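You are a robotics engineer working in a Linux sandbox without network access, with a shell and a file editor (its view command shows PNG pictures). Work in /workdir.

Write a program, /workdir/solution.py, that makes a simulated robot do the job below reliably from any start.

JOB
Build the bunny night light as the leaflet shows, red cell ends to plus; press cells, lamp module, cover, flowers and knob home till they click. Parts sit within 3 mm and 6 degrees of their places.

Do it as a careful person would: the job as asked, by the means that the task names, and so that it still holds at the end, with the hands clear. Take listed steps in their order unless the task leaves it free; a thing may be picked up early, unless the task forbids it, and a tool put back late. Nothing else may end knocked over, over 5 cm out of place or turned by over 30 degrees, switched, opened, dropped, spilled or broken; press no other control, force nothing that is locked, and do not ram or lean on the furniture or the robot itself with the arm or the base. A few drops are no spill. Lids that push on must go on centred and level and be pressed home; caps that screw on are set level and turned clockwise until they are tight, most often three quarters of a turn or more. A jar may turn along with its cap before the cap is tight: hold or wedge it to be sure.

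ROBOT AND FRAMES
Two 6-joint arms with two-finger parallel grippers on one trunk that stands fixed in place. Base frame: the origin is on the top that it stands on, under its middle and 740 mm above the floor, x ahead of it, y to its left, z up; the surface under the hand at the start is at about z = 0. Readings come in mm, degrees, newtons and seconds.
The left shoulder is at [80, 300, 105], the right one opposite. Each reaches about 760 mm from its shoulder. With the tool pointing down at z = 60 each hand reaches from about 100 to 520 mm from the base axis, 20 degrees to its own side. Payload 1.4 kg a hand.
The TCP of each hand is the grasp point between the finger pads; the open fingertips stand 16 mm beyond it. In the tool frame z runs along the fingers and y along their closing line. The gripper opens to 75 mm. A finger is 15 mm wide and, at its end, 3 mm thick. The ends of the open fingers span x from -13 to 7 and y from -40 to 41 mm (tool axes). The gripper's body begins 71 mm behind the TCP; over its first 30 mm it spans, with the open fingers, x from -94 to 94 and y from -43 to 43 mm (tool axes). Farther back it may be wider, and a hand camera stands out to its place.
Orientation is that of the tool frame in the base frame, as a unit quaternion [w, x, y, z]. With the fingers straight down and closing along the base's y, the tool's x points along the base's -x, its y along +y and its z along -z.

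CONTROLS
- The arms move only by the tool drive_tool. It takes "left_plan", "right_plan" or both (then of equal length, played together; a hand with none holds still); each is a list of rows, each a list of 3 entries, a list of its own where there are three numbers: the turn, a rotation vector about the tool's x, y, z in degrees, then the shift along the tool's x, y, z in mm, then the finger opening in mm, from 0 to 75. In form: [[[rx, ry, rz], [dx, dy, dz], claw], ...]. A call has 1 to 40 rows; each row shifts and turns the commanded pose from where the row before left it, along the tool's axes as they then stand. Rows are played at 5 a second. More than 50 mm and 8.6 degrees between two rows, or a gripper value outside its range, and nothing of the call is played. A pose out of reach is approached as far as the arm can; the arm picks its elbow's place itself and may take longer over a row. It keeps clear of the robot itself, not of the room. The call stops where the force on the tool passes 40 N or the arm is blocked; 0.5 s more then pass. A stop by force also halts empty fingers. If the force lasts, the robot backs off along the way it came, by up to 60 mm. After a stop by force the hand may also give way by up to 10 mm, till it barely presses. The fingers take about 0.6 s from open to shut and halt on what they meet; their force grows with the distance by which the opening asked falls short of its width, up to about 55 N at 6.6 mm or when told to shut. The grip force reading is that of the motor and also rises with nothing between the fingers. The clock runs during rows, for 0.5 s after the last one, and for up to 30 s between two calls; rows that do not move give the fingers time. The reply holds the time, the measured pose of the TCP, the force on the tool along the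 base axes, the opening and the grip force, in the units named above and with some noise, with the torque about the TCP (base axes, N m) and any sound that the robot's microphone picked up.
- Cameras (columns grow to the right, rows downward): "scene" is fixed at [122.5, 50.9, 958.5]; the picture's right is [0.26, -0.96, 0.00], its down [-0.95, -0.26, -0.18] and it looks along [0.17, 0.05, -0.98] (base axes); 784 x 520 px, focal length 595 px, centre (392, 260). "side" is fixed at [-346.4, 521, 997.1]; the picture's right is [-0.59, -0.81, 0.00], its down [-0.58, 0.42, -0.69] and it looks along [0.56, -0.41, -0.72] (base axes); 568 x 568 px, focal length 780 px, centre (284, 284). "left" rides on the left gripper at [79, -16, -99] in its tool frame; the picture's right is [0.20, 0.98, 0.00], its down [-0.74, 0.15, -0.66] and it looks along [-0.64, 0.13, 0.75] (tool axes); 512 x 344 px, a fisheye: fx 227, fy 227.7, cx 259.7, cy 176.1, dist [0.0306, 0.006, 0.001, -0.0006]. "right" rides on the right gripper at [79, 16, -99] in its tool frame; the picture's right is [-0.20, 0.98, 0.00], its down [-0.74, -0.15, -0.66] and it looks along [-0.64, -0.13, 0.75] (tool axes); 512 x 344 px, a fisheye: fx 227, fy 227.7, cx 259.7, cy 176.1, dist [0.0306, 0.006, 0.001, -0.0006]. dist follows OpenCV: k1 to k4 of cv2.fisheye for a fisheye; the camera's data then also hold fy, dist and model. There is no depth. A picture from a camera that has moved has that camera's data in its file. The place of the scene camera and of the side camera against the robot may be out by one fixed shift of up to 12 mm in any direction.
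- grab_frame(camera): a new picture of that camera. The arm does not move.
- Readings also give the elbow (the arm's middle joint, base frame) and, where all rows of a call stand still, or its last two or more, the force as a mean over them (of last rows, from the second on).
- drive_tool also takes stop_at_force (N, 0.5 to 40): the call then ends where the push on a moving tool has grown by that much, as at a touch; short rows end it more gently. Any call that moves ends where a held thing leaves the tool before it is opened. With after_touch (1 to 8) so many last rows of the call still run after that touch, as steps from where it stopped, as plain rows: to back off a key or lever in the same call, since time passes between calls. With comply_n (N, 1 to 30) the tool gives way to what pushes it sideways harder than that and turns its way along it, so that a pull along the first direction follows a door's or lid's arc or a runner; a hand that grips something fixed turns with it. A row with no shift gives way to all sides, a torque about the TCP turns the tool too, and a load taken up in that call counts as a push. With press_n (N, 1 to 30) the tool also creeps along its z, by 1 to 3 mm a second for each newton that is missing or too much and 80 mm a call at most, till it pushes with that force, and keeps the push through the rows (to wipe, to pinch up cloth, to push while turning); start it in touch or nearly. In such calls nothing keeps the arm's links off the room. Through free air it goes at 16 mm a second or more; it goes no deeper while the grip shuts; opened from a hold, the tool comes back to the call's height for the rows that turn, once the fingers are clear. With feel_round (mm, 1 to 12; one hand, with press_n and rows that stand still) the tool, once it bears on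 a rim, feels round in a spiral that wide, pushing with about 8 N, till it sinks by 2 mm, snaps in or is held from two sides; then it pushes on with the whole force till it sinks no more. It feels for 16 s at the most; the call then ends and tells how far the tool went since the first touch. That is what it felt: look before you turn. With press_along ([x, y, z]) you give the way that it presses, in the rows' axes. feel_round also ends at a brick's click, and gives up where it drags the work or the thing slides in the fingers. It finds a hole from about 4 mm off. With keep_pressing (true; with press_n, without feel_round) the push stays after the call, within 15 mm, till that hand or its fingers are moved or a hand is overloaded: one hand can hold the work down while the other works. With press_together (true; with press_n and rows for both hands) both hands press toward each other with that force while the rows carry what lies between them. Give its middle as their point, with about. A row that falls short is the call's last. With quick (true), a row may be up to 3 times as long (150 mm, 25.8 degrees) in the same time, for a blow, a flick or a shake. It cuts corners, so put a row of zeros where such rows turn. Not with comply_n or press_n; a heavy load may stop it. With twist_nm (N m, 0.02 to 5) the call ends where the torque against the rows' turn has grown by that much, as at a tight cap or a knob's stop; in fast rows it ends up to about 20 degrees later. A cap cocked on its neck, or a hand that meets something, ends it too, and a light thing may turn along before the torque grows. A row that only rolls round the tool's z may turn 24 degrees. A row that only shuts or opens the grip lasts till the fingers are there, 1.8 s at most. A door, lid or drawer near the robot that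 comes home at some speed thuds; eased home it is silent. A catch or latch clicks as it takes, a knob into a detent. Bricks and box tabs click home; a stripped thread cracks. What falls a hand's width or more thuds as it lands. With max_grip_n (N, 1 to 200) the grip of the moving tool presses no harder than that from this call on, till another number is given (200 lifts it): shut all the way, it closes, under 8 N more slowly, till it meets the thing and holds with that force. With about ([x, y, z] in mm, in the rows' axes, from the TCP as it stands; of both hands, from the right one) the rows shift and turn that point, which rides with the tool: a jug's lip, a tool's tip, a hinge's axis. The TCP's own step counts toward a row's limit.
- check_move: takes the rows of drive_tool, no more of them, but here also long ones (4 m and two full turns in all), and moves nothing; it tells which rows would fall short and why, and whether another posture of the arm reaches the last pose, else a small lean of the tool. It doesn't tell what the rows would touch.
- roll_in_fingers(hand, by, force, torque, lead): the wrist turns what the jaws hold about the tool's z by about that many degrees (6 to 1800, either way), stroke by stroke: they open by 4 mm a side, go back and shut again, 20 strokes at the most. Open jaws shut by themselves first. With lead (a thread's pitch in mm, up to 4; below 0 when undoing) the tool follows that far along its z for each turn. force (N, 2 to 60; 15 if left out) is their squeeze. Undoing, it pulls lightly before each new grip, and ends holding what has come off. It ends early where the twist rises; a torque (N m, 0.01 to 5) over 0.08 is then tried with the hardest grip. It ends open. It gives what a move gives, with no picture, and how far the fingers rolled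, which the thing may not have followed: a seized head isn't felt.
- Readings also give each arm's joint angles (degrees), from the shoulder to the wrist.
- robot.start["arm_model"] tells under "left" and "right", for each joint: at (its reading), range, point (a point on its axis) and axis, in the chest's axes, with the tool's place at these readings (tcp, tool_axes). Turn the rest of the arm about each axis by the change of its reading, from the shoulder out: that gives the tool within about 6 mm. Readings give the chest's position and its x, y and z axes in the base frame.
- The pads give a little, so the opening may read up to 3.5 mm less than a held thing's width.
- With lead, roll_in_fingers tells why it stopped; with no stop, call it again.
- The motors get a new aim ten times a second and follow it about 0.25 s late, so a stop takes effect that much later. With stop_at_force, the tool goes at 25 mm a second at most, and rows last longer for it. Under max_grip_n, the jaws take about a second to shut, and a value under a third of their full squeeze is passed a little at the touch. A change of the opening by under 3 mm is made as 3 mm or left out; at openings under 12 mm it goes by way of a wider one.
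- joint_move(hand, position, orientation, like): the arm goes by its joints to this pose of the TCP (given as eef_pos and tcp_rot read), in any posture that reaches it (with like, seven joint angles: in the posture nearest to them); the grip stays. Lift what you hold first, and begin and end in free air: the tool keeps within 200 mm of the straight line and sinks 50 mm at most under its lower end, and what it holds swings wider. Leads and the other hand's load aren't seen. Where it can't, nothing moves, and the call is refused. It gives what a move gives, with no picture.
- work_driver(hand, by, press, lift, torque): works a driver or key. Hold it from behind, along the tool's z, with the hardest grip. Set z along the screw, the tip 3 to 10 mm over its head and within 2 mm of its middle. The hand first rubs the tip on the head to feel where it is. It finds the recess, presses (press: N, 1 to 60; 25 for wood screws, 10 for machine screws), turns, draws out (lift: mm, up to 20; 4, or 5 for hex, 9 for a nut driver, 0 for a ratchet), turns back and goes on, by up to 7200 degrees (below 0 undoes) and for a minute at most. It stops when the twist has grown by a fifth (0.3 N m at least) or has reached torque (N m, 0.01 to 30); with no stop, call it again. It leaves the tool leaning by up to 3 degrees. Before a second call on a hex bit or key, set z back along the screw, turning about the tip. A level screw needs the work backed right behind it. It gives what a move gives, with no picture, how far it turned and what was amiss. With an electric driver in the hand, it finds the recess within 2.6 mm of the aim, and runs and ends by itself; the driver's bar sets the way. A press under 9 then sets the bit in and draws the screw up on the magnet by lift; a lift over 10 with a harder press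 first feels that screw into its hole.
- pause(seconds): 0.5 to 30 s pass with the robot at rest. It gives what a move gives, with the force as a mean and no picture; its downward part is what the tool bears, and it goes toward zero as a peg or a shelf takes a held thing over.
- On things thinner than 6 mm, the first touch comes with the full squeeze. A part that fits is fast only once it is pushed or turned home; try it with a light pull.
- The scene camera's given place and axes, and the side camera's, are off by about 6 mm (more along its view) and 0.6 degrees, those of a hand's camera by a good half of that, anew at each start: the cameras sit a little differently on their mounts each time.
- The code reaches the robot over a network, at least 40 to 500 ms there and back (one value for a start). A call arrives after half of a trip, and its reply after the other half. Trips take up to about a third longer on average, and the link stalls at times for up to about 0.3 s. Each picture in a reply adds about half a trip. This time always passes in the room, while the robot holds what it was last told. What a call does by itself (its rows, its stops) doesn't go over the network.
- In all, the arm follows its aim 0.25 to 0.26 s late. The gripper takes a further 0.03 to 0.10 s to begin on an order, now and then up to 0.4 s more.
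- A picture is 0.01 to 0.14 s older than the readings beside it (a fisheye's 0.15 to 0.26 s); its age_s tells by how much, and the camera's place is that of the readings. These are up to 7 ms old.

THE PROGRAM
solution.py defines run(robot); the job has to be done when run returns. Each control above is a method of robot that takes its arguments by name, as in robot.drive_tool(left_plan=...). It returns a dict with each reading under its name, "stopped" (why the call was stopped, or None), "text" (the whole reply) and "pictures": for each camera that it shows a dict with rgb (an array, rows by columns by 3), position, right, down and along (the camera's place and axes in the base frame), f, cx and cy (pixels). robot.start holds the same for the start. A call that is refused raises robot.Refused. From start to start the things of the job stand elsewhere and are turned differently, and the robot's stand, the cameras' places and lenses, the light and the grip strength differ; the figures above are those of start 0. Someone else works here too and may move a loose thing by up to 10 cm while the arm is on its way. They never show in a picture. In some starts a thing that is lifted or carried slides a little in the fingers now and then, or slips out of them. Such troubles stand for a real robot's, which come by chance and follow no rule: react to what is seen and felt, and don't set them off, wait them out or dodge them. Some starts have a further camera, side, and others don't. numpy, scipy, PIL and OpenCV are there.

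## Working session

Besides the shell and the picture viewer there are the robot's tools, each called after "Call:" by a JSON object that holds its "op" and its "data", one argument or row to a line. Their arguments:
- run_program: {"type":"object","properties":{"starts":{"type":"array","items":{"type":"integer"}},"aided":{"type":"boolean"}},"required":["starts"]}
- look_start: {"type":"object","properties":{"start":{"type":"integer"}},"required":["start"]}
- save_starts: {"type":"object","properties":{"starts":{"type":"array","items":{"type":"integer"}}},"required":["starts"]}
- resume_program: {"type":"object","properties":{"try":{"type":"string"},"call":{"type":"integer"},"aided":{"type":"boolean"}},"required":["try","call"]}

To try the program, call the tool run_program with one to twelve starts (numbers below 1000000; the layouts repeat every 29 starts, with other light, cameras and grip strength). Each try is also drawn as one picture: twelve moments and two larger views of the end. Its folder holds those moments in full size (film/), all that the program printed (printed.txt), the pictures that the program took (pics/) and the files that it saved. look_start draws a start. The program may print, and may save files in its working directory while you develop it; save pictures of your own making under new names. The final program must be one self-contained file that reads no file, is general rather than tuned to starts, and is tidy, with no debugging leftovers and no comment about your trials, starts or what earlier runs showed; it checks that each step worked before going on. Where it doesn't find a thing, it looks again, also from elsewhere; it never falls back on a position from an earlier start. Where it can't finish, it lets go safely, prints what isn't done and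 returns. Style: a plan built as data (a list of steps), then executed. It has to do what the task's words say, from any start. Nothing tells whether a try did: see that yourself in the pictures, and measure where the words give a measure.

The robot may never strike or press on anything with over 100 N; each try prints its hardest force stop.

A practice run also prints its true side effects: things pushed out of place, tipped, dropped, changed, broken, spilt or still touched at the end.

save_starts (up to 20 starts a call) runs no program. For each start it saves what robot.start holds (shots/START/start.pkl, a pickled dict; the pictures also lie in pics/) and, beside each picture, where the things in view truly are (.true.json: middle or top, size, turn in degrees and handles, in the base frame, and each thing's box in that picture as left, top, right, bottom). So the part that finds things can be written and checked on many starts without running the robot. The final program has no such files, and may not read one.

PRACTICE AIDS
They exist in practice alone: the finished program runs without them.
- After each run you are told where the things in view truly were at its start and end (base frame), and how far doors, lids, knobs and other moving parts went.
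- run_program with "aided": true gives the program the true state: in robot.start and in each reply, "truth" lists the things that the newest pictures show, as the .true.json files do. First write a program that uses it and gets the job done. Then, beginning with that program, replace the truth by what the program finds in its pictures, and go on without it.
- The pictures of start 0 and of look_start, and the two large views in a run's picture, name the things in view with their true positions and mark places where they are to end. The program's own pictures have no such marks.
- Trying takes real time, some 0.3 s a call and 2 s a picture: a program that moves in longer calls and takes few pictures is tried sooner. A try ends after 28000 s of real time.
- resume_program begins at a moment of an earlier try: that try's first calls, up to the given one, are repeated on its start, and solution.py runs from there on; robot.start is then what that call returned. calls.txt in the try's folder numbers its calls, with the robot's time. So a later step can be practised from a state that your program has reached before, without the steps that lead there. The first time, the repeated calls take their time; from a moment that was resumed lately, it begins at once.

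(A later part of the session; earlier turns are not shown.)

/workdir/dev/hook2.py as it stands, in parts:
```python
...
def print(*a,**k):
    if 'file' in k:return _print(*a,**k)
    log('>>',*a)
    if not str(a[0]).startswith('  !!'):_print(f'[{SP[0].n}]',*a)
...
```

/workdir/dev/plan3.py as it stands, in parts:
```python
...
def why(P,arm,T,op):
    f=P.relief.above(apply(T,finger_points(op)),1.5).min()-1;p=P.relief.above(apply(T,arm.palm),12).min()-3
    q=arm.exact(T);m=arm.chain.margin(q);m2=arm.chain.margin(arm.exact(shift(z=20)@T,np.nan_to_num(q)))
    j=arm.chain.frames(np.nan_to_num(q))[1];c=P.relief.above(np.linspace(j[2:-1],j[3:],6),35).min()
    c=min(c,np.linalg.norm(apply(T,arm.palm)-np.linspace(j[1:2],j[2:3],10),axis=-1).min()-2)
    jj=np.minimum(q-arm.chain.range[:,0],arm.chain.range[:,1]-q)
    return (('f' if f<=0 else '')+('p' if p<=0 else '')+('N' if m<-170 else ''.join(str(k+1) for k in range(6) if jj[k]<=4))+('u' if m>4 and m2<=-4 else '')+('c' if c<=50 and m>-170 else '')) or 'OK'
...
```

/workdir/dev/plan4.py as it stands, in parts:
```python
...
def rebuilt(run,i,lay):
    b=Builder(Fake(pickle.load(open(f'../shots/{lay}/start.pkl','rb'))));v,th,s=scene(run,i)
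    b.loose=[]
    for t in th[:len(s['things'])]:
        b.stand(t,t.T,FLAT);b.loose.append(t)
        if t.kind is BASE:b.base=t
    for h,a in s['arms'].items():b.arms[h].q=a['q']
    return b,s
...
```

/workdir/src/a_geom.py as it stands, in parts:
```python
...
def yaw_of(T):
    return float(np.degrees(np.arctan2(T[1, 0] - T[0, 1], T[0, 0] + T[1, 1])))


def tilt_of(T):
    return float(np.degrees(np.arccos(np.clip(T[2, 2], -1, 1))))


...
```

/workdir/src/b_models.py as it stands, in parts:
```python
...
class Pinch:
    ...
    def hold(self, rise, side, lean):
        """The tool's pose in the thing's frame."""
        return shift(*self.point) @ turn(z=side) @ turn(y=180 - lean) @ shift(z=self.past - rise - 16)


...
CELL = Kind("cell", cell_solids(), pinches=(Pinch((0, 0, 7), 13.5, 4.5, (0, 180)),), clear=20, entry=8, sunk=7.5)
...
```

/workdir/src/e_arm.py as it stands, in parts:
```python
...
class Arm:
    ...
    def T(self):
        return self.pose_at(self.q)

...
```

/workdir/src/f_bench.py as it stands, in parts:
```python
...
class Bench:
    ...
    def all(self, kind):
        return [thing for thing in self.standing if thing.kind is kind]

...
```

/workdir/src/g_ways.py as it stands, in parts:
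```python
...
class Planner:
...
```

```bash
cd /workdir; ls dev; for f in hook.py hook2.py e12.py plan3.py plan4.py plan6.py lg.sh sh.py ed.py; do echo "#### $f"; cat dev/$f; done
```

```text
base0.py
base1.pkl
base1.py
base2.py
base3.pkl
base3.py
base4.py
bun0.py
bun1.pkl
bun1.py
bun2.py
bun3.pkl
bun3.py
bun4.pkl
bun4.py
bun5.pkl
bun5.py
bun6.py
bun7.py
cal.py
det0.py
det1.py
e1.py
e10.py
e11.py
e11a.py
e12.py
e2.py
e3.py
e4.py
e5.py
e6.py
e7.py
e8.py
e9.py
ed.py
err1.py
err2.py
err3.py
err4.py
err5.py
fing.pkl
fing.py
fing2.py
fing3.py
fit1.pkl
fit1.py
fit2.pkl
fit2.py
fr.py
fr2.py
gt.py
gt_010.pkl
gt_011_start0.pkl
gt_011_start1.pkl
gt_011_start2.pkl
gt_011_start7.pkl
hand.py
head0.py
head1.py
hld.py
hook.py
hook2.py
kin.py
kn0.py
kn1.py
lay.py
leaf.py
lf1.py
lg.sh
lib.py
m0.png
m1.png
m2.png
m3.png
m4.png
mont.py
o1
o2
ov1.py
plan0.py
plan1.py
plan2.py
plan3.py
plan4.py
plan5.py
plan6.py
scn.pkl
scn.py
sh.py
t.py
t2.py
thr.py
tr.py
u.py
v.png
v13.png
v2.png
v21.png
v23.png
v5.png
#### hook.py
import pickle,time
np.set_printoptions(precision=1,suppress=True,linewidth=170)
LOG={'views':[],'calls':[]}
class Spy:
    def __init__(s,robot):
        s.rb=robot;s.start=robot.start;s.Refused=robot.Refused;s.truth={};s.n=0;s.t=robot.start.get('t',0);s.upd(robot.start);s.last=robot.start
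    def upd(s,r):
        if r.get('truth'):
            s.now=r['truth']
            for n in {t['name'] for t in r['truth']}: s.truth[n]=[t for t in r['truth'] if t['name']==n]
    def __getattr__(s,name):
        def f(**k):
            r=getattr(s.rb,name)(**k);s.upd(r);s.n+=1;s.t=r.get('t',s.t)
            if name!='grab_frame':
                s.last=r
                ex=[l for l in r['text'].split('\n') if not l.startswith(('left_','right_','chest','t:')) and 'joints allow' not in l and 'stops so far' not in l]
                if ex:print('  !!',s.n,s.t,[e[:200] for e in ex])
            else: s.pic=r['pictures'][k['camera']];s.cam=k['camera']
            return r
        return f
def dump(): pickle.dump(LOG,open('shots.pkl','wb'))
def tool(p,yaw=0,tilt=0): return pose(p)@turn(z=yaw)@turn(y=-tilt)@DOWN
#### hook2.py
import traceback
TN={'base':'night light base','cell':'battery cell','lamp module':'lamp module','cover':'green lamp cover','flower':'pink flower peg','knob':'wooden dimmer knob','diffuser':'yellow diffuser','bunny':'hollow bunny shade','cover board':'night light cover board','fittings board':'night light fittings board','leaflet':'night light leaflet'}
CEN={'base':(0,0,29),'cell':(0,0,7),'lamp module':(0,0,16),'cover':(0,0,23),'flower':(0,0,7),'knob':(0,0,8.5),'diffuser':(0,0,17.5),'bunny':(-9.85,-.35,38.5),'cover board':(0,0,4.5),'fittings board':(0,0,6),'leaflet':(0,20,133)}
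LF=open('log.txt','w');SP=[None]
def log(*a):print(f'{SP[0].n:3d} {SP[0].t:6.1f}',*a,file=LF,flush=True)
_print=print
def print(*a,**k):
    if 'file' in k:return _print(*a,**k)
    log('>>',*a)
    if not str(a[0]).startswith('  !!'):_print(f'[{SP[0].n}]',*a)
def trux(name,p):
    c=SP[0].truth.get(TN[name]);return min(c,key=lambda t:norm(np.array(t['centre'])-p)) if c else None
def est(th,T=None):
    T=th.T if T is None else T;p=apply(T,CEN[th.name]);x=trux(th.name,p)
    return f'{th.name} {p} y{yaw_of(T):.0f} t{tilt_of(T):.0f}'+(f" TRUE {np.int_(x['centre'])} y{x['yaw']:.0f} t{x['tilt']}" if x else '')
def helderr(b,arm):
    T=arm.T@arm.grip;p=apply(T,CEN[arm.load.name]);x=trux(arm.load.name,p)
    if not x:return ''
    d=[(np.array(trux(t.name,c)['centre'])-c,1/(norm(c-p)+30)**2) for t in b.standing if t.kind in(BASE,MAT,TRAY) for c in [apply(t.T,CEN[t.name])]];d=[(a,w) for a,w in d if norm(a)<12]
    e=x['centre']-p-sum(a*w for a,w in d)/(sum(w for a,w in d)+1e-12);per=arm.load.kind.period
    return f" ERR {e@arm.T[:3,:3]} y{wrap(x['yaw']-yaw_of(T),per) if per else 0:.0f} t{tilt_of(T):.0f}/{x['tilt']}"
def wrapm(cls,name,after=None,before=None):
    f=getattr(cls,name)
    def g(s,*a,**k):
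        c=before(s,*a) if before else None
        r=f(s,*a,**k)
        if after:after(s,r,c,*a)
        return r
    setattr(cls,name,g)
def snap(b,v,arm=None):
    pic=dict(b.robot.pic);pic['rgb']=cv2.imencode('.jpg',pic['rgb'][...,:3],[cv2.IMWRITE_JPEG_QUALITY,98,cv2.IMWRITE_JPEG_SAMPLING_FACTOR,cv2.IMWRITE_JPEG_SAMPLING_FACTOR_444])[1]
    LOG['views'].append(dict(n=b.robot.n,cam=b.robot.cam,pic=pic,T=v.T,things=[(t.name,t.T,t.seen,t.edges,t.solids if t.kind is BASE else None) for t in b.standing],truth=getattr(b.robot,'now',None),
       arms={h:dict(T=a.T,q=a.q,width=a.width,mount=a.mount,load=a.load and a.load.name,grip=a.grip) for h,a in b.arms.items()}))
def seenl(b):return ' '.join(f"{'mat' if t.kind is MAT else t.name[:4]}{t.seen*100:.0f}" for t in b.standing if t.edges>=12)
def a_look(b,v,c,arm):
    snap(b,v,arm);g=f' GRIP {gap(c[1],arm.grip)}' if arm.load and c[1] is not arm.grip else ''
    log(f"  look#{len(LOG['views'])-1} {arm.side[0]} j",gap(c[0],arm.T)[:3],seenl(b),(f'| held {arm.load.seen:.2f}/{arm.load.edges}'+helderr(b,arm) if arm.load else '')+g)
wrapm(Bench,'look',a_look,lambda b,arm:(arm.T,arm.grip))
wrapm(Bench,'overview',lambda b,v,c,cam:(snap(b,v),log(f"  {cam}#{len(LOG['views'])-1}",seenl(b))))
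wrapm(Bench,'find',lambda b,r,c,th,*a:r or log('  find',th.name+' NONE'))
wrapm(Bench,'choose',lambda b,r,c,th,*a:r and log('  find',est(th)+f' seen {th.seen:.2f}'))
wrapm(Builder,'pick',lambda b,r,c,part,way:log('  picked w',way.arm.width,'grip err',gap(inv(way.hold),way.arm.grip)),
      lambda b,part,way:log('PICK',way.arm.side,f'effort {way.effort:.0f} tool {(part.T@way.hold)[:3,2]}',est(part)))
wrapm(Builder,'insert',None,lambda b,arm,seat,*a:(setattr(b,'seat_',seat),log('INSERT',est(b.base))))
def rel(b,arm):
    if not hasattr(b,'seat_') or not arm.load:return ''
    P=arm.T@arm.grip;g=gap(b.base.T@b.seat_,P);return f"off {g[:3]} ang {g[3:]} F {b.robot.last[arm.side+'_force']} w {arm.width}"
wrapm(Builder,'rest_on',lambda b,r,c,arm,*a:log(f'  rest {r:.1f}',rel(b,arm)))
wrapm(Builder,'press',lambda b,r,c,arm,*a:log('  press',arm.clicks>c,rel(b,arm)),lambda b,arm,*a:arm.clicks)
wrapm(Builder,'set_down',None,lambda b,arm,spot:log('SET DOWN',spot[:3,3],tilt_of(spot)))
def a_fit(b,r,c,step,whim):
    th=Thing(step.kind);log('DONE',est(th,b.base.T@b.seat_),'|',est(b.base))
wrapm(Builder,'fit_part',a_fit)
def _ids():return {n:o for n,o in globals().items() if isinstance(o,Kind) or (isinstance(o,type) and o.__module__==Kind.__module__)}|{'robot':SP[0]}
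def save(b):
    ids={id(o):n for n,o in _ids().items()}
    class P(pickle.Pickler):
        def persistent_id(s,o):return ids.get(id(o))
    P(open(f'state{SP[0].n}.pkl','wb')).dump((b,SP[0].n,SP[0].truth))
def load(path):
    ids=_ids()
    class U(pickle.Unpickler):
        def persistent_load(s,n):return ids[n]
    b,SP[0].n,SP[0].truth=U(open('/workdir/runs/'+path,'rb')).load();return b
_run=run
def run(robot):
    SP[0]=Spy(robot)
    try:_run(SP[0])
    except Exception:_print('CRASH',''.join([l for l in traceback.format_exc().splitlines(True) if '~~' not in l and '^^' not in l][-7:]))
    finally:log('cpu',time.process_time());dump()
#### e12.py
DROP={'armed':False,'done':set()};DR=np.random.default_rng(int(time.time()))
_ins=Builder.insert
def _insert(b,arm,seat):
    if id(arm.load) not in DROP['done']:DROP['armed']=True;DROP['done'].add(id(arm.load))
    return _ins(b,arm,seat)
Builder.insert=_insert
_drv=Arm.drive
def _drive(arm,poses,**o):
    if not DROP['armed'] or not arm.load:return _drv(arm,poses,**o)
    DROP['armed']=False;k=int(DR.integers(3,max(5,len(poses)-9)));poses=poses[:k+2]
    rows=[[rotvec(D).tolist(),D[:3,3].tolist(),0. if i<k else min(75,arm.width+14)] for i,D in enumerate(inv(a)@b for a,b in zip([arm.aim]+poses,poses))]
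    arm.note(arm.robot.drive_tool(**{arm.side+'_plan':rows}));arm.aim=arm.read;n=arm.load.name;arm.load=None
    raise Setback('DROPPED '+n)
Arm.drive=_drive
#### plan3.py
from plan0 import *
def why(P,arm,T,op):
    f=P.relief.above(apply(T,finger_points(op)),1.5).min()-1;p=P.relief.above(apply(T,arm.palm),12).min()-3
    q=arm.exact(T);m=arm.chain.margin(q);m2=arm.chain.margin(arm.exact(shift(z=20)@T,np.nan_to_num(q)))
    j=arm.chain.frames(np.nan_to_num(q))[1];c=P.relief.above(np.linspace(j[2:-1],j[3:],6),35).min()
    c=min(c,np.linalg.norm(apply(T,arm.palm)-np.linspace(j[1:2],j[2:3],10),axis=-1).min()-2)
    jj=np.minimum(q-arm.chain.range[:,0],arm.chain.range[:,1]-q)
    return (('f' if f<=0 else '')+('p' if p<=0 else '')+('N' if m<-170 else ''.join(str(k+1) for k in range(6) if jj[k]<=4))+('u' if m>4 and m2<=-4 else '')+('c' if c<=50 and m>-170 else '')) or 'OK'
if __name__=='__main__':
  for n in(11,14,16,21):
    b=bench(n,Builder);v=b.overview('scene')
    for th in b.loose:
        if th.kind in(TRAY,MAT,BASE,BUNNY):b.find(th,v)
    p=b.all(BUNNY)[0];P=Planner(b,b.random,0);pin=BUNNY.pinches[0];print(n,p.T[:3,3],yaw_of(p.T),p.T[:3,2],'base',b.base.T[:2,3],yaw_of(b.base.T))
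    w=P.best(BUNNY,p.T,b.base.T@PLAN[-1].seat);print('direct',w.effort,'detour',P.detour(p,b.base.T@PLAN[-1].seat)[0])
    for side in pin.sides[:2]:print('  ',side,' '.join(f'{why(P,b.arms["left"],p.T@pin.hold(0,side,l),pin.opening):5}' for l in range(-50,51,10)),'|',' '.join(f'{why(P,b.arms["right"],p.T@pin.hold(0,side,l),pin.opening):3}' for l in range(-50,51,10)))
#### plan4.py
from plan3 import *
def rebuilt(run,i,lay):
    b=Builder(Fake(pickle.load(open(f'../shots/{lay}/start.pkl','rb'))));v,th,s=scene(run,i)
    b.loose=[]
    for t in th[:len(s['things'])]:
        b.stand(t,t.T,FLAT);b.loose.append(t)
        if t.kind is BASE:b.base=t
    for h,a in s['arms'].items():b.arms[h].q=a['q']
    return b,s
if __name__=='__main__':
  b,s=rebuilt('022_start79',24,21)
  for h,a in b.arms.items():print(h,a.q,'\n',a.chain.frames(a.q)[1].round().tolist(),a.T[:3].round(2).tolist())
  print(apply(a.T,a.palm).min(0),apply(a.T,a.palm).max(0),a.chain.range.tolist())
  for i in(30,31,33):
    b,s=rebuilt('022_start79',i,21)
    p=b.all(BUNNY)
    if not p:continue
    p=p[0]
  b,s=rebuilt('022_start79',29,21);p=b.all(BUNNY)[0]
  P=Planner(b,b.random,0);pin=BUNNY.pinches[0];print(p.T[:3,3],yaw_of(p.T),p.T[:3,2],'base',b.base.T[:2,3],yaw_of(b.base.T))
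  for rise in(0,2.5,6):
   for side in pin.sides:print('  ',rise,side,' '.join(f'{why(P,b.arms["left"],p.T@pin.hold(rise,side,l),pin.opening):5}' for l in range(-60,61,10)),'|',' '.join(f'{why(P,b.arms["right"],p.T@pin.hold(rise,side,l),pin.opening):3}' for l in range(-60,61,20)))
  g=b.base.T@PLAN[-1].seat
  for side in pin.sides:print('  goal',side,' '.join(f'{why(P,b.arms["left"],g@pin.hold(0,side,l),52):5}' for l in range(-60,61,10)))
#### plan6.py
from plan0 import *
r=np.random.default_rng(int(sys.argv[1]))
for k in(2,4,7):
  out=[];t0=time.time()
  for trial in range(int(sys.argv[2])):
    b,t=truebench(int(r.integers(29)))
    for st in PLAN[:k]:p=b.all(st.kind)[0];b.standing.remove(p);b.base.add(p.solids,st.seat)
    if k>3:b.base.deck+=DECK
    st=PLAN[k];part=b.all(st.kind)[0];goal=b.base.T@st.seat;rests=list(part.rests())[1:]
    while 1:
        T=next(Planner(b,r,0).clearings(part,rests))
        if norm(T[:2,3]-b.base.T[:2,3])<220:break
    part.T=T;s=f'{tilt_of(T):.0f}:'
    for leg in range(5):
        P=Planner(b,r,0);way=P.best(st.kind,part.T,goal);direct=way.effort+60*(fallen(part.T) and not part.kind.pegged)
        e,spot,w=P.detour(part,goal) if direct>55 else (np.inf,0,0)
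        if e+15<direct:s+=f'[{w.effort:.0f}>{tilt_of(spot):.0f}]';part.T=righted(part,spot@w.spin)
        elif direct<np.inf:s+=f'{way.effort:.0f}';break
        else:s+=f'FAIL{np.int_(T[:2,3])}{T[:2,2]}';break
    out.append(s)
  print(st.name,' '.join(out),f'{time.time()-t0:.0f}s',flush=True)
#### lg.sh
#!/bin/sh
# lg.sh run from to
awk -v a=${2:-0} -v b=${3:-9999} '$1>=a && $1<=b' /workdir/runs/$1*/log.txt | sed 's/ang \[[^]]*\]//; s/  */ /g; s/\[ /[/g; s/ \]/]/g; s/ F \[[^]]*,\([^],]*\)\]/ F\1/' | cut -c1-150
#### sh.py
from lib import *
# sh.py run i[:name] ...   whole picture, or a crop round the named thing
run=sys.argv[1];ims=[]
for a in sys.argv[2:]:
    i,_,n=a.partition(':');v,th,s=scene(run,int(i));raw=n.endswith('!');n=n.rstrip('!')
    if n:
        c=[t for t in s['truth'] or [] if n in t['name']] ;c=[(np.array(t['centre']),max(t['size'])) for t in c] or [(apply(t.T,t.middle),2*t.radius) for t in th if n in t.name]
        ref=s['arms'][s['cam']]['T'][:3,3] if s['cam'] in s['arms'] else np.zeros(3);p,r=min(c,key=lambda c:norm(c[0]-ref))
        u=v.project(p);w=max(r*.9*v.f[0]/norm(p-v.T[:3,3]),24);k=int(np.ceil(190/w));crop=tuple(int(max(x,0)) for x in(*(u-w),*(u+w)))
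        im=overlay(v,[] if raw else th,k,crop=crop);f=380/max(im.shape);im=cv2.resize(im,None,fx=f,fy=f,interpolation=cv2.INTER_AREA)
    else:im=cv2.resize(overlay(v,[] if raw else th,4,crop=(0,0,*v.size)),None,fx=.3,fy=.3,interpolation=cv2.INTER_AREA)
    cv2.putText(im,a,(3,14),0,.5,(255,0,0));ims.append(im)
sv(grid(ims,min(len(ims),4 if max(i.shape[1] for i in ims)<400 else 2)))
#### ed.py
def sub(p,*pairs):
    p='/workdir/'+(p if '/' in p else 'src/'+p+'.py');s=open(p).read()
    for a,b in zip(pairs[::2],pairs[1::2]):
        if isinstance(a,tuple):
            i=s.index(a[0]);j=s.index(a[1],i+1) if a[1] else len(s);s=s[:i]+b+s[j:]
        else:
            assert s.count(a)==1,(p,s.count(a),a);s=s.replace(a,b)
    open(p,'w').write(s)
```

```bash
cd /workdir; cat dev/plan0.py dev/lib.py; dev/lg.sh 025_start33 | head -70
```

```text
from det1 import *
def truebench(n):
    t=truth(n);b=Builder(Fake(pickle.load(open(f'../shots/{n}/start.pkl','rb'))));used={}
    for k,kind in K.items():
        for th,x in zip([l for l in b.loose if l.kind is kind],t.get(k,[])):
            z=0 if kind in BOARDS+(BASE,) else max(x['foot_top_z'][0],0) if kind in(COVER,BUNNY) else 9
            b.stand(th,shift(*x['centre'][:2],z)@turn(z=x['yaw']),FLAT)
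    return b,t
def lean(T):return f'{yaw_of(T@inv(DOWN)):.0f}/{np.degrees(np.arcsin(T[2,0])):.0f}'
if __name__=='__main__':
  for n in map(int,sys.argv[1:]):
    b,t=truebench(n);s=f'{n:2d} ';t0=time.time();lf=t['leaflet'][0];Lf=inv(shift(*lf['centre'][:2])@turn(z=lf['yaw']));worst=99
    for st in PLAN:
        if not b.all(st.kind):s+='NA ';continue
        P=Planner(b,b.random,0);goal=b.base.T@st.seat
        way,part=min(((P.best(st.kind,p.T,goal),p) for p in b.all(st.kind)),key=lambda c:c[0].effort)
        if way.effort>55:
            e,spot,w=P.detour(part,goal)
            if e+15<way.effort:s+=f'[{w.arm.side[0]}{w.effort:.0f}]';part.T=spot@w.spin;way=Planner(b,b.random,0).best(st.kind,part.T,goal)
            elif way.effort==np.inf:s+='FAIL ';continue
        el=[way.arm.exact(T@way.hold)[2] for T in(part.T,goal@way.spin)];ln=np.degrees(np.arcsin((part.T@way.hold)[2,0]))
        s+=f'{st.kind.name[:2]}{way.arm.side[0].upper()}'+(f'{way.effort:.0f}({ln:.0f};{el[0]:.0f},{el[1]:.0f})' if way.effort>22 else '')+' '
        b.busy=way.arm;b.standing.remove(part);b.base.add(part.solids,st.seat@way.spin)
    print(s,f'{time.time()-t0:.0f}s',flush=True)
import sys,glob,pickle,json,time
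from u import *
for _f in sorted(glob.glob('/workdir/src/*.py')): exec(compile(open(_f).read(),_f,'exec'))
np.set_printoptions(precision=2,suppress=True,linewidth=170)
def mfit(views, bodies, reach=(8, 5, 3, 2, 1.5), targets=None):
    """Move the bodies and cameras that have some give until the edges of the targets lie on the pictures."""
    targets = bodies if targets is None else targets
    free = [x for x in list(views) + list(targets) if x.give is not None]
    nudges = np.eye(6) * 0.02
    sets = []
    for k, width in enumerate(reach):
        if k % 2 == 0 or k == len(reach) - 1:
            sets = [Edges(v, b, bodies, 3.0 if v.dist is not None else 2.0) for v in views for b in targets]
            sets = [e for e in sets if len(e.points)]
        slopes = []
        for e in sets:
            e.match(width)
            error, J = e.error(), np.zeros((len(e.points), 6 * len(free)))
            for x, moved in ((e.body, lambda T: e.error(T)), (e.view, lambda T: e.error(camera=T))):
                if x in free:
                    J[:, 6 * free.index(x):][:, :6] = np.array([moved(nudge(x.T, d)) - error for d in nudges]).T / 0.02
            slopes.append(J)
        for scale in (0.7, 0.4, 0.25) if free else ():
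            stiff = np.concatenate([x.give for x in free]) ** -2
            H, g = np.diag(stiff), stiff * np.concatenate([gap(x.prior, x.T) for x in free])
            for e, J in zip(sets, slopes):
                error = e.error()
                weight = e.weight / (1 + (error / (scale * width)) ** 2) ** 2 / max(0.5, 0.25 * width) ** 2
                H, g = H + (J.T * weight) @ J, g + J.T @ (weight * error)
            for x, d in zip(free, np.linalg.solve(H, -g).reshape(-1, 6)):
                x.T = nudge(x.T, d)
    for body in targets:
        good = [(e.weight > 0.08) & (np.abs(e.error()) < 1.0) for e in sets if e.body is body]
        body.edges = sum(map(len, good))
        body.seen = sum(g.sum() for g in good) / max(body.edges, 1)
    return sets


_B=Body;_V=View
class Body(_B):
    def __init__(s,shape,T,give=None): _B.__init__(s,shape,T);s.give=None if give is None else np.array(give,float)
class View(_V):
    def __init__(s,pic,give=None): _V.__init__(s,pic);s.give=None if give is None else np.array(give,float)
def shots(run): return pickle.load(open(glob.glob(f'/workdir/runs/{run}*')[0]+'/shots.pkl','rb'))
def overlay(v,bodies,k=3,crop=None,sets=None,flip=True,pad=12,targets=None):
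    im=up(np.clip(v.rgb,0,255).astype('u1'),k)
    allp=[]
    for b in (targets or bodies):
        e=Edges(v,b,bodies,1.5)
        if not len(e.points): continue
        e.match(1.5)
        for p,w,er in zip(e.pixels(),e.weight,e.error()):
            q=tuple(np.round((p+.5)*k-.5).astype(int)); cv2.circle(im,q,0 if k<4 else 1,(0,255,255) if (w>.08 and abs(er)<1) else (255,0,255),-1)
        allp.append(e.pixels())
    if crop is None and allp:
        a=np.vstack(allp);lo=np.maximum(a.min(0)-pad,0).astype(int);hi=(a.max(0)+pad).astype(int);crop=(lo[0],lo[1],hi[0],hi[1])
    if crop: im=im[crop[1]*k:crop[3]*k,crop[0]*k:crop[2]*k]
    return np.ascontiguousarray(im[::-1,::-1]) if flip and v.dist is not None else im
def rectify(v,T,z,hx,hy,res=.25):
    g=np.mgrid[hy:-hy:-res,-hx:hx:res]
    return np.clip(sample(v.rgb,v.project(apply(T,np.stack([g[1],g[0],g[0]*0+z],-1))),cv2.INTER_CUBIC),0,255).astype('u1')
def gridlines(im,hx,hy,res,step=10):
    im=im.copy();ov=im.copy()
    for x in np.arange(-(hx//step)*step,hx,step):
        cv2.line(ov,(int((x+hx)/res),0),(int((x+hx)/res),im.shape[0]),(0,255,255));cv2.putText(im,str(int(x)),(int((x+hx)/res),12),0,.4,(255,255,0));cv2.putText(ov,str(int(x)),(int((x+hx)/res),12),0,.4,(255,255,0))
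    for y in np.arange(-(hy//step)*step,hy,step):
        cv2.line(ov,(0,int((hy-y)/res)),(im.shape[1],int((hy-y)/res)),(0,255,255));cv2.putText(im,str(int(y)),(0,int((hy-y)/res)),0,.4,(255,255,0));cv2.putText(ov,str(int(y)),(0,int((hy-y)/res)),0,.4,(255,255,0))
    return cv2.addWeighted(im,.7,ov,.3,0)
def paramfit(make,P,free,groups,iters=4,reach=2,prior=3.0,verbose=True,plain=False):
    """groups: list of (views,[(key,body)],extra bodies). make(P)-> dict key->list of solids. Joint fit of params and poses."""
    for it in range(iters):
        sol=make(P);shp={k:Shape(s,plain) for k,s in sol.items()}
        pert={}
        for n in free:
            Q=dict(P);Q[n]+=.05;pert[n]=make(Q)
        H=np.eye(len(free))/prior**2;g=np.zeros(len(free));tot=[]
        for views,kb,extra in groups:
            for k,b in kb:b.shape=shp[k]
            bodies=[b for k,b in kb]
            sets=mfit(views,bodies+extra,(reach*1.5,reach,reach),targets=bodies)
            fr=[x for x in list(views)+bodies if x.give is not None]
            stiff=np.concatenate([x.give for x in fr])**-2
            A=np.diag(np.r_[np.zeros(len(free)),stiff]);bb=np.r_[np.zeros(len(free)),stiff*np.concatenate([gap(x.prior,x.T) for x in fr])]
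            for e in sets:
                key=[k for k,b in kb if b is e.body][0]
                allp=np.vstack([s[0] for s in sol[key]])
                # express edge points by the two hull vertices of their edge
                sh=e.body.shape
                a=sh.ends[:,0];d=sh.ends[:,1]-a
                t=np.clip(((e.points[:,None]-a)*d).sum(-1)/(d*d).sum(-1),0,1)
                i=np.linalg.norm(a+t[...,None]*d-e.points[:,None],axis=-1).argmin(1);t=t[np.arange(len(i)),i]
                own=np.concatenate([np.full(len(s[0]),k) for k,s in enumerate(sol[key])])
                ia=(np.linalg.norm(allp[None]-sh.ends[i,0][:,None],axis=-1)+(own[None]!=sh.owner[i][:,None])).argmin(1);ib=(np.linalg.norm(allp[None]-sh.ends[i,1][:,None],axis=-1)+(own[None]!=sh.owner[i][:,None])).argmin(1)
                er=e.error();J=np.zeros((len(er),len(bb)));p0=e.points
                for j,n in enumerate(free):
                    dq=np.vstack([s[0] for s in pert[n][key]])-allp
                    if not dq.any():continue
                    e.points=p0+dq[ia]*(1-t[:,None])+dq[ib]*t[:,None];J[:,j]=(e.error()-er)/.05
                e.points=p0
                for x,mv in((e.body,lambda T:e.error(T)),(e.view,lambda T:e.error(camera=T))):
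                    if x in fr: J[:,len(free)+6*fr.index(x):][:,:6]=np.array([mv(nudge(x.T,d))-er for d in np.eye(6)*.02]).T/.02
                w=e.weight/(1+(er/(.5*reach))**2)**2*4
                A+=(J.T*w)@J;bb+=J.T@(w*er);tot.append(np.c_[er,e.weight])
            n=len(free);K=A[:n,n:]@np.linalg.inv(A[n:,n:])
            H+=A[:n,:n]-K@A[n:,:n];g+=bb[:n]-K@bb[n:]
        d=np.linalg.solve(H,-g);sd=np.sqrt(np.diag(np.linalg.inv(H)))
        for n,x in zip(free,d):P[n]+=float(np.clip(x,-2,2))
        t=np.vstack(tot)
        if verbose:print(it,'n',len(t),'mad',round(np.median(np.abs(t[t[:,1]>.08,0])),3),'seen',round(((t[:,1]>.08)&(np.abs(t[:,0])<1)).mean(),3),'step',np.abs(d).max().round(2))
    print(', '.join(f'{n}={P[n]:.2f}({s:.2f})' for n,s in zip(free,sd)))
    return P
_g={}
exec(open('/workdir/src/a_geom.py').read()+open('/workdir/dev/head1.py').read(),_g);Kin=_g['Kin'];J6=_g['J6']
np.set_printoptions(precision=2,suppress=True,linewidth=170)
_sh=shots
@functools.lru_cache
def shots(run):
    L=_sh(run)
    for v in L.get('views',[]) if isinstance(L,dict) else []:
        if isinstance(v,dict) and v['pic']['rgb'].ndim<3:v['pic']['rgb']=cv2.imdecode(v['pic']['rgb'],1)
    return L
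KN={k.name:k for k in globals().copy().values() if isinstance(k,Kind)}
def scene(run,i):
    s=shots(run)['views'][i];v=View(s['pic']);v.T=v.prior=s['T'];th=[]
    for n,T,seen,edges,sol in s['things']:
        t=Thing(KN[n]);t.T=t.prior=T
        if sol:t.solids=[];t.add(sol,np.eye(4))
        th.append(t)
    a=s['arms'].get(s['cam'])
    if a:
        v.screens=[(Shape([(p,None) for p,_ in finger_solids(a['width'])+[(box((-70,6),(-65,65),(-45,-100)),0)]]),inv(a['mount']))]
        if a['load']:t=Thing(KN[a['load']]);t.T=t.prior=a['T']@a['grip'];th.append(t)
    return v,th,s
 3 7.3 scene#0 
 3 7.3 find fittings board [359.6 -134.1 6.] y87 t0 TRUE [364 -136 6] y-93 t0 seen 1.00
 3 7.3 find cover board [400.4 307.6 4.5] y91 t0 TRUE [398 306 5] y-89 t0 seen 0.72
 3 7.3 find leaflet [637.1 -6.9 133.] y-87 t0 TRUE [648 -5 133] y-86 t0 seen 0.00
 3 7.3 find base [332.3 78.9 29.] y-95 t0 TRUE [333 78 29] y-94 t0 seen 0.91
 3 7.3 find cover [486. 384.7 30.3] y-2 t5 TRUE [482 384 30] y-1 t5 seen 0.98
 3 7.3 find cell [288.8 -75.2 15.8] y-93 t0 TRUE [292 -77 16] y-93 t0 seen 0.93
 3 7.3 find cell [333.6 -77.8 15.8] y-94 t0 TRUE [336 -79 16] y-93 t0 seen 0.91
 3 7.3 find lamp module [297.9 -171.4 25.] y88 t0 TRUE [302 -173 25] y-93 t0 seen 0.92
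 3 7.3 find flower [437.9 -134.4 16.] y22 t0 TRUE [442 -134 16] y-93 t0 seen 0.93
 3 7.3 find flower [434.7 -189.2 16.] y25 t0 TRUE [439 -189 16] y-93 t0 seen 0.93
 3 7.3 find flower [441.7 -79.4 16.] y23 t0 TRUE [445 -79 16] y-93 t0 seen 0.87
 3 7.3 find diffuser [361.8 -180.2 26.5] y1 t0 TRUE [367 -181 27] y-91 t0 seen 0.97
 3 7.3 find knob [383.1 -116. 17.5] y-0 t0 TRUE [387 -117 18] y-93 t0 seen 0.94
 3 7.3 find bunny [291.4 234. 38.5] y-41 t0 TRUE [287 230 47] y-41 t0 seen 0.92
 3 7.3 PICK left effort 19 tool [-0. -0. -1.] cell [288.4 -75.5 15.8] y-93 t0 TRUE [292 -77 16] y-93 t0
 6 30.1 look#1 l j [15.9 15.2 -2.5] fitt100 base100 cell88 cell82 flow79 flow83 knob100 
 9 35.9 look#2 l j [-1.8 0.4 -1.9] fitt100 base100 cell88 cell89 lamp56 flow77 flow77 knob98 
 11 38.9 look#3 l j [0.4 0.2 0.5] fitt100 base81 cell90 cell88 lamp76 flow80 flow85 flow83 knob98 
 13 42.4 look#4 l j [-0.4 -0.1 -1.1] fitt100 base62 cell88 cell89 flow82 flow81 knob98 
 15 45.0 picked w 12.9 grip err [-1.5 0.1 -0.9 -0.4 -0.3 -0.1]
 15 45.0 INSERT base [335.8 76.6 28.9] y-95 t0 TRUE [333 78 29] y-94 t0
 16 47.0 >> first cell: DROPPED cell
 18 49.7 PICK left effort 18 tool [-0. -0.2 -1.] cell [338.7 -80.5 15.9] y-93 t0 TRUE [336 -79 16] y-93 t0
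 20 54.0 look#5 l j [0.3 0.3 -0.3] fitt99 base100 cell89 flow79 flow77 flow81 diff100 knob80 
 22 57.2 look#6 l j [0.3 0.2 -0.2] fitt99 base100 cell81 flow82 flow83 knob86 
 24 59.8 picked w 12.6 grip err [0.6 -0.1 3.2 0.3 0.4 -0.1]
 24 59.8 INSERT base [336.2 76.4 28.9] y-95 t0 TRUE [333 78 29] y-94 t0
 25 64.2 >> first cell: DROPPED cell
 29 74.3 scene#7 fitt95 mat99 base89 cove98 lamp90 flow82 flow88 flow87 diff97 knob94 bunn91
 29 74.3 find cell [240.9 -106.7 11.9] y-11 t11 TRUE [239 -106 12] y-10 t156 seen 1.00
 29 74.3 find cell [357.8 70.3 30.8] y46 t5 TRUE [356 71 28] y40 t10 seen 0.87
 31 87.7 look#8 r j [0.5 1.2 0.9] fitt96 mat100 base77 cove81 lamp88 flow82 flow76 flow74 diff100 knob92 bunn6 cell91 cell89 
 31 87.7 >> first cell: neither arm can bring the cell to its place
 35 98.0 look#9 r j [-0. -0.1 0.] fitt99 mat100 base82 cove79 lamp85 flow68 flow80 flow71 diff100 knob92 bunn22 cell96 cell86 
 35 98.0 >> first cell: neither arm can bring the cell to its place
 39 107.6 look#10 r j [0.1 -0. 0.4] fitt97 mat100 base80 cove88 lamp94 flow77 flow75 flow83 diff94 knob88 cell91 cell96 
 39 107.6 >> first cell: neither arm can bring the cell to its place
 43 117.4 look#11 r j [-0.1 -0. 0.4] fitt97 mat100 base82 cove91 lamp93 flow80 flow90 flow69 diff94 knob78 cell97 cell84 
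 43 117.4 >> first cell: neither arm can bring the cell to its place
 47 127.3 look#12 r j [0. -0.1 0.2] fitt97 mat100 base81 cove86 lamp93 flow89 flow84 flow82 diff88 knob90 cell95 cell96 
 47 127.3 >> first cell: neither arm can bring the cell to its place
 51 137.1 look#13 r j [0.2 0.2 0.3] fitt94 mat96 base77 cove86 lamp84 flow98 flow76 flow86 diff93 knob85 cell89 cell89 
 51 137.1 >> first cell: neither arm can bring the cell to its place
 55 146.7 look#14 r j [-0.5 0.6 -0.4] fitt97 mat99 base82 cove86 lamp93 flow71 flow62 flow84 knob88 bunn26 cell92 cell75 
 55 146.7 >> first cell: neither arm can bring the cell to its place
 59 156.5 look#15 r j [-0.1 -0.1 0.6] fitt98 mat100 base83 cove90 lamp92 flow76 flow79 flow78 diff94 knob96 cell97 cell81 
 59 156.5 >> first cell: neither arm can bring the cell to its place
 60 161.2 >> Not done: first cell, second cell, lamp module, cover, first flower, second flower, third flower, knob, diffuser, bunny
 60 161.2 cpu 51.858937469
```

```bash
cd /workdir; dev/lg.sh 025_start47 | head -90; ls runs/025_start33 | head -20
```

```text
 3 7.8 scene#0 
 3 7.8 find fittings board [380.1 -197.3 6.] y100 t0 TRUE [385 -203 6] y-80 t0 seen 1.00
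 3 7.8 find cover board [337.4 216.3 4.5] y94 t0 TRUE [344 208 5] y-86 t0 seen 0.98
 3 7.8 find leaflet [606.5 17.1 133.1] y-86 t0 TRUE [619 10 133] y-87 t0 seen 0.00
 3 7.8 find base [266.3 7.7 29.] y171 t0 TRUE [271 1 29] y171 t0 seen 0.96
 3 7.8 find cover [368. 215.1 32.] y-30 t0 TRUE [373 208 32] y-30 t0 seen 0.93
 3 7.8 find cell [297.6 -156.1 15.8] y-81 t0 TRUE [302 -161 16] y-80 t0 seen 0.96
 3 7.8 find cell [342.2 -148.4 15.8] y-80 t0 TRUE [346 -154 16] y-80 t0 seen 0.98
 3 7.8 find lamp module [328.7 -247.9 25.] y101 t0 TRUE [333 -252 25] y-80 t0 seen 0.88
 3 7.8 find flower [466.5 -234.1 16.] y40 t0 TRUE [470 -239 16] y-80 t0 seen 0.93
 3 7.8 find flower [457.7 -179.2 16.] y41 t0 TRUE [461 -185 16] y-80 t0 seen 0.93
 3 7.8 find flower [448.2 -124.7 16.] y42 t0 TRUE [452 -131 16] y-80 t0 seen 0.90
 3 7.8 find diffuser [393.4 -241.4 26.5] y0 t0 TRUE [397 -247 27] y-79 t0 seen 0.93
 3 7.8 find knob [399.4 -173.7 17.5] y-0 t0 TRUE [403 -180 18] y-80 t0 seen 0.95
 3 7.8 find bunny [196.3 183.2 38.5] y70 t0 TRUE [197 175 43] y68 t11 seen 0.77
 3 7.8 find bunny [191.4 180.9 46.7] y68 t9 TRUE [197 175 43] y68 t11 seen 0.93
 3 7.8 PICK right effort 2 tool [0. -0. -1.] cell [342.3 -148.5 15.8] y-80 t0 TRUE [346 -154 16] y-80 t0
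 5 30.7 look#1 r j [3.3 -1.1 3.4] fitt99 base10 cell76 cell57 flow85 flow86 flow85 diff96 knob72 
 7 34.7 look#2 r j [-0.1 0.4 0.1] fitt99 cell79 cell55 flow85 flow82 diff100 knob73 
 9 38.4 look#3 r j [0.1 -0.3 -0.] fitt99 cell79 cell59 flow86 flow82 diff97 knob67 
 11 41.7 picked w 12.8 grip err [0.4 -0. 0.1 0.1 0. 0.1]
 11 41.7 INSERT base [272.1 3.3 29.] y171 t0 TRUE [271 1 29] y171 t0
 12 45.4 >> first cell: DROPPED cell
 14 48.8 PICK right effort 8 tool [0. -0. -1.] cell [303.3 -159.8 15.8] y-80 t0 TRUE [302 -161 16] y-80 t0
 17 60.3 look#4 r j [-0.3 0.3 1.6] fitt100 cell89 lamp47 flow81 flow79 flow83 knob91 
 19 64.1 look#5 r j [0.1 -0.3 0.1] fitt100 cell84 flow84 flow77 flow73 knob96 
 21 67.6 picked w 12.8 grip err [-0.5 0. -0.4 -0.1 -0. 0.1]
 21 67.6 INSERT base [271.2 3.1 29.] y171 t0 TRUE [271 1 29] y171 t0
 22 71.1 >> first cell: DROPPED cell
 26 78.5 scene#6 fitt96 mat100 base95 cove93 lamp92 flow90 flow93 flow86 diff95 knob89 bunn93
 26 78.5 find cell [267.7 -75.5 20.8] y-156 t0 TRUE [270 -79 7] y-157 t121 seen 0.96
 26 78.5 find cell [271.3 -156. 15.8] y-70 t1 TRUE [272 -157 16] y-70 t117 seen 0.96
 26 78.5 PICK right effort 8 tool [0. -0. -1.] cell [271.3 -156. 15.8] y-70 t1 TRUE [272 -157 16] y-70 t117
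 30 95.4 look#7 r j [-0.8 -1.3 0.4] fitt99 base50 flow58 flow77 knob89 cell36 cell63 
 32 99.4 look#8 r j [0.2 0.5 0.1] fitt99 flow77 knob85 cell72 
 34 102.7 picked w 12.8 grip err [1.3 -0. -0. 0.1 -0.1 0.7]
 34 102.7 INSERT base [271.6 3. 29.] y171 t0 TRUE [271 1 29] y171 t0
 36 109.6 look#9 r j [-0.7 0.4 -0.3] fitt97 mat100 base96 cove94 lamp79 cell41 | held 0.79/80 ERR [-0.4 -0.5 -0.] y1 t0/112
 40 118.7 look#10 r j [-0.2 0.8 0.] fitt97 mat100 base94 cove99 lamp84 cell36 | held 0.80/80 ERR [0.2 0.3 -0.4] y1 t0/112
 42 122.4 look#11 r j [-0.3 0.3 -0.1] fitt99 mat100 base93 cove99 lamp82 cell39 | held 0.80/80 ERR [0.6 0.3 -0.6] y1 t0/112
 44 129.6 rest -2.1 off [1.4 -0.2 5.9] F 1.1 w 12.8
 45 132.4 >> !! 45 132.4 ['heard: snap']
 45 132.4 press True off [1.8 -0.6 -1.5] F 9.2 w 12.8
 46 135.4 rest -0.5 off [1. 0.1 -0.5] F 1.3 w 12.8
 48 138.3 DONE cell [266.8 -27.9 25.2] y171 t0 TRUE [267 -30 25] y172 t112 | base [271.7 2.7 29.1] y171 t0 TRUE [271 1 29] y171 t0
 48 138.3 PICK right effort 3 tool [0. 0. -1.] cell [268. -76. 20.8] y-156 t0 TRUE [270 -79 7] y-157 t121
 50 142.8 look#12 r j [-0.3 0.1 0.] fitt96 mat88 base81 cove85 lamp83 flow66 diff88 knob100 bunn33 cell18 
 50 142.8 find cell [268.4 -76.6 11.4] y-155 t3 TRUE [270 -79 7] y-157 t121 seen 0.76
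 52 146.8 look#13 r j [-0.3 -0.2 0.1] fitt98 mat88 base76 cove91 lamp83 flow80 diff100 knob96 cell69 
 54 150.7 look#14 r j [-0.3 -0. 0.5] fitt95 mat95 base75 cove93 lamp83 flow77 diff85 knob100 cell79 
 55 152.9 >> second cell: the fingers did not close on the cell
 59 161.3 scene#15 fitt99 mat100 base91 cove93 lamp91 flow98 flow93 flow88 diff92 knob92 bunn93
 59 161.3 find cell [268.5 -75. 6.8] y-162 t0 TRUE [268 -76 7] y-162 t113 seen 0.94
 61 169.7 look#16 r j [-1. 0. 0.9] fitt98 mat99 base88 cove99 lamp91 flow62 diff89 knob85 cell84 
 61 169.7 >> second cell: neither arm can bring the cell to its place
 65 177.4 look#17 r j [-0.8 1.2 -0.1] fitt100 mat98 base89 cove94 lamp93 flow72 diff92 knob95 bunn83 cell87 
 65 177.4 >> second cell: neither arm can bring the cell to its place
 69 185.1 look#18 r j [-1. 0.3 0.4] fitt100 mat100 base87 cove97 lamp92 flow65 flow69 diff89 knob88 cell86 
 69 185.1 >> second cell: neither arm can bring the cell to its place
 73 192.5 look#19 r j [0.1 -0. 0.1] fitt99 mat99 base85 cove100 lamp91 flow71 diff93 knob79 cell82 
 73 192.5 >> second cell: neither arm can bring the cell to its place
 77 200.1 look#20 r j [-0.1 -0.1 -0.] fitt99 mat96 base91 cove96 lamp83 flow73 diff96 knob83 cell81 
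 77 200.1 >> second cell: neither arm can bring the cell to its place
 81 207.8 look#21 r j [-0.8 0.8 0.] fitt99 mat97 base87 cove99 lamp93 flow65 diff95 bunn79 cell82 
 81 207.8 >> second cell: neither arm can bring the cell to its place
 85 215.7 look#22 r j [-0.8 0.1 0.5] fitt98 mat88 base92 cove96 lamp89 flow73 diff90 cell90 
 85 215.7 >> second cell: neither arm can bring the cell to its place
 89 223.3 look#23 r j [0.2 -0.5 0.1] fitt100 mat80 base85 cove99 lamp89 flow72 flow75 diff88 knob90 cell87 
 89 223.3 >> second cell: neither arm can bring the cell to its place
 93 230.7 look#24 r j [-0.2 -0.2 0.2] fitt98 mat81 base84 cove99 lamp96 flow71 flow77 knob96 cell85 
 93 230.7 >> second cell: neither arm can bring the cell to its place
 94 236.1 >> Not done: second cell, lamp module, cover, first flower, second flower, third flower, knob, diffuser, bunny
 94 236.1 cpu 32.865775734
calls.txt
film
film.png
log.txt
pics
printed.txt
shots.pkl
solution.py
```

```bash
cd /workdir/dev; python sh.py 025_start33 8 025 2>/dev/null; python sh.py 025_start33 8 7:cell! 8:base!; cp v.png m0.png;  python sh.py 025_start47 16 15:cell!; cat > /tmp/q.py <<'E'
from plan4 import *
for run,i,lay in(('025_start33',8,4),('025_start47',16,18)):
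    b,s=rebuilt(run,i,lay);P=Planner(b,b.random,0);pin=CELL.pinches[0]
    for p in b.all(CELL):
        print(run,p.T[:3,3],yaw_of(p.T),p.T[:3,2],tilt_of(p.T))
        for op in(pin.opening,22):
          for rise in(0,2.5):
            for side in pin.sides:print('  ',round(op),rise,side,' '.join(f'{why(P,b.arms["left"],p.T@pin.hold(rise,side,l),op):3}' for l in range(-30,31,10)),'|',' '.join(f'{why(P,b.arms["right"],p.T@pin.hold(rise,side,l),op):3}' for l in range(-30,31,10)))
E
PYTHONPATH=. python /tmp/q.py
```

```text
Traceback (most recent call last):
  File "/tmp/q.py", line 1, in <module>
    from plan4 import *
  File "/workdir/dev/plan4.py", line 1, in <module>
    from plan3 import *
  File "/workdir/dev/plan3.py", line 1, in <module>
    from plan0 import *
  File "/workdir/dev/plan0.py", line 1, in <module>
    from det1 import *
  File "/workdir/dev/det1.py", line 1, in <module>
    from lay import *
  File "/workdir/dev/lay.py", line 1, in <module>
    from lib import *
  File "/workdir/dev/lib.py", line 2, in <module>
    from u import *
  File "/workdir/dev/u.py", line 1, in <module>
    import numpy as np,cv2,json,sys
ModuleNotFoundError: No module named 'cv2'
```

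View /workdir/dev/m0.png

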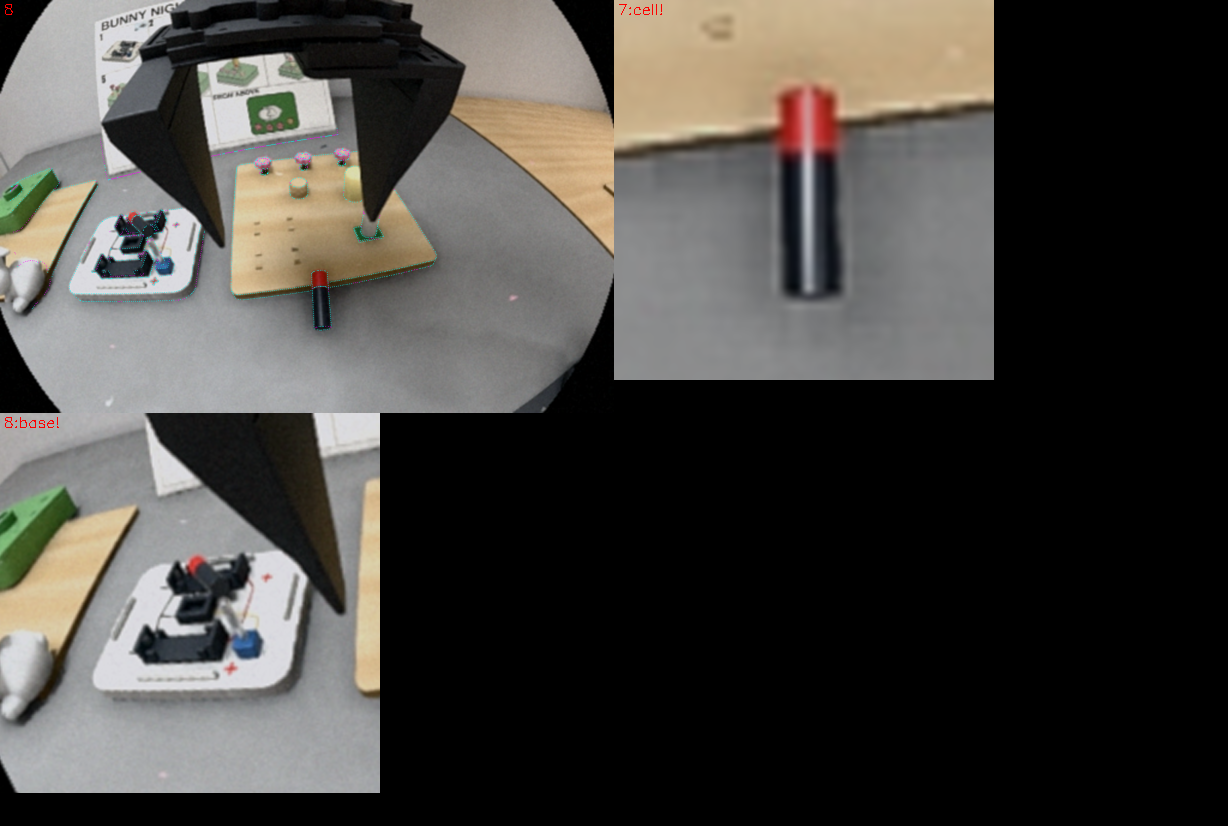

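View /workdir/dev/v.png

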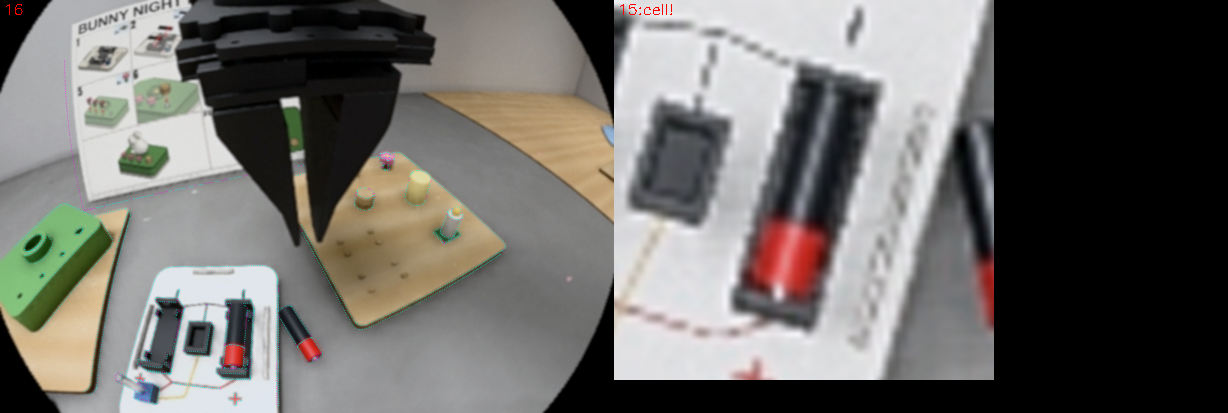

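```bash
cd /workdir/dev; cat > q <<'E'
#!/bin/sh
cd /workdir/dev; PYTHONPATH=.:$PYTHONPATH python - "$@"
E
chmod +x q; ./q < /tmp/q.py
```

```text
025_start33 [ 241.6  -106.72    4.86] -10.903321374714409 [-0.2   0.03  0.98] 11.558003588031418
   32 0 0 N   4   OK  OK  OK  OK  OK  | OK  OK  OK  OK  OK  OK  OK 
   32 0 180 OK  OK  OK  6   6   6   46  | OK  OK  OK  OK  OK  6   6  
   32 2.5 0 N   4   OK  OK  OK  OK  OK  | OK  OK  OK  OK  OK  OK  OK 
   32 2.5 180 OK  OK  OK  6   6   6   46  | OK  OK  OK  OK  OK  6   6  
   22 0 0 N   4   OK  OK  OK  OK  OK  | OK  OK  OK  OK  OK  OK  OK 
   22 0 180 OK  OK  OK  6   6   6   46  | OK  OK  OK  OK  OK  6   6  
   22 2.5 0 N   4   OK  OK  OK  OK  OK  | OK  OK  OK  OK  OK  OK  OK 
   22 2.5 180 OK  OK  OK  6   6   6   46  | OK  OK  OK  OK  OK  6   6  
025_start33 [356.82  69.65  21.28] 42.13613448497876 [0.1  0.03 0.99] 5.965032504348246
   32 0 0 f   f   f   f   f   f   f   | fN  fN  fN  fN  fu  f   f  
   32 0 180 f   f   f   f   f   f   f   | f6  f6  f6  f6  f46 fN  fN 
   32 2.5 0 f   f   f   f   f   f   f   | fN  fN  fN  fN  f4  f   f  
   32 2.5 180 f   f   f   f   f   f   f   | f6  f6  f6  f6  f46 fN  fN 
   22 0 0 f   OK  OK  f   f   f   f   | fN  N   N   fN  fu  f   f  
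   22 0 180 f   f   f   OK  OK  OK  OK  | f6  f6  f6  6   46  N   N  
   22 2.5 0 f   OK  OK  OK  OK  OK  f   | fN  N   N   N   4   OK  f  
   22 2.5 180 f   OK  OK  OK  OK  OK  OK  | f6  6   6   6   46  N   N  
025_start47 [268.77 -75.16  -0.16] -161.62568823847386 [0. 0. 1.] 0.001623062549835554
   32 0 0 f   f   f   f   f   f   f   | f6  f6  f6  f6  f6  f6  f46
   32 0 180 f   f   f   f   f   f   f   | f4  f   f   f   f   f   f  
   32 2.5 0 f   f   f   f   f   f   f   | f6  f6  f6  f6  f6  f6  f46
   32 2.5 180 f   f   f   f   f   f   f   | f4  f   f   f   f   f   f  
   22 0 0 f   f   f   f   f   f   f   | f6  f6  f6  f6  f6  f6  f46
   22 0 180 f   f   f   f   f   f   f   | f4  f   f   f   f   f   f  
   22 2.5 0 OK  OK  OK  f   f   f   f   | 6   6   6   f6  f6  f6  f46
   22 2.5 180 f   f   f   f   f   f   OK  | f4  f   f   f   f   f   OK 
```

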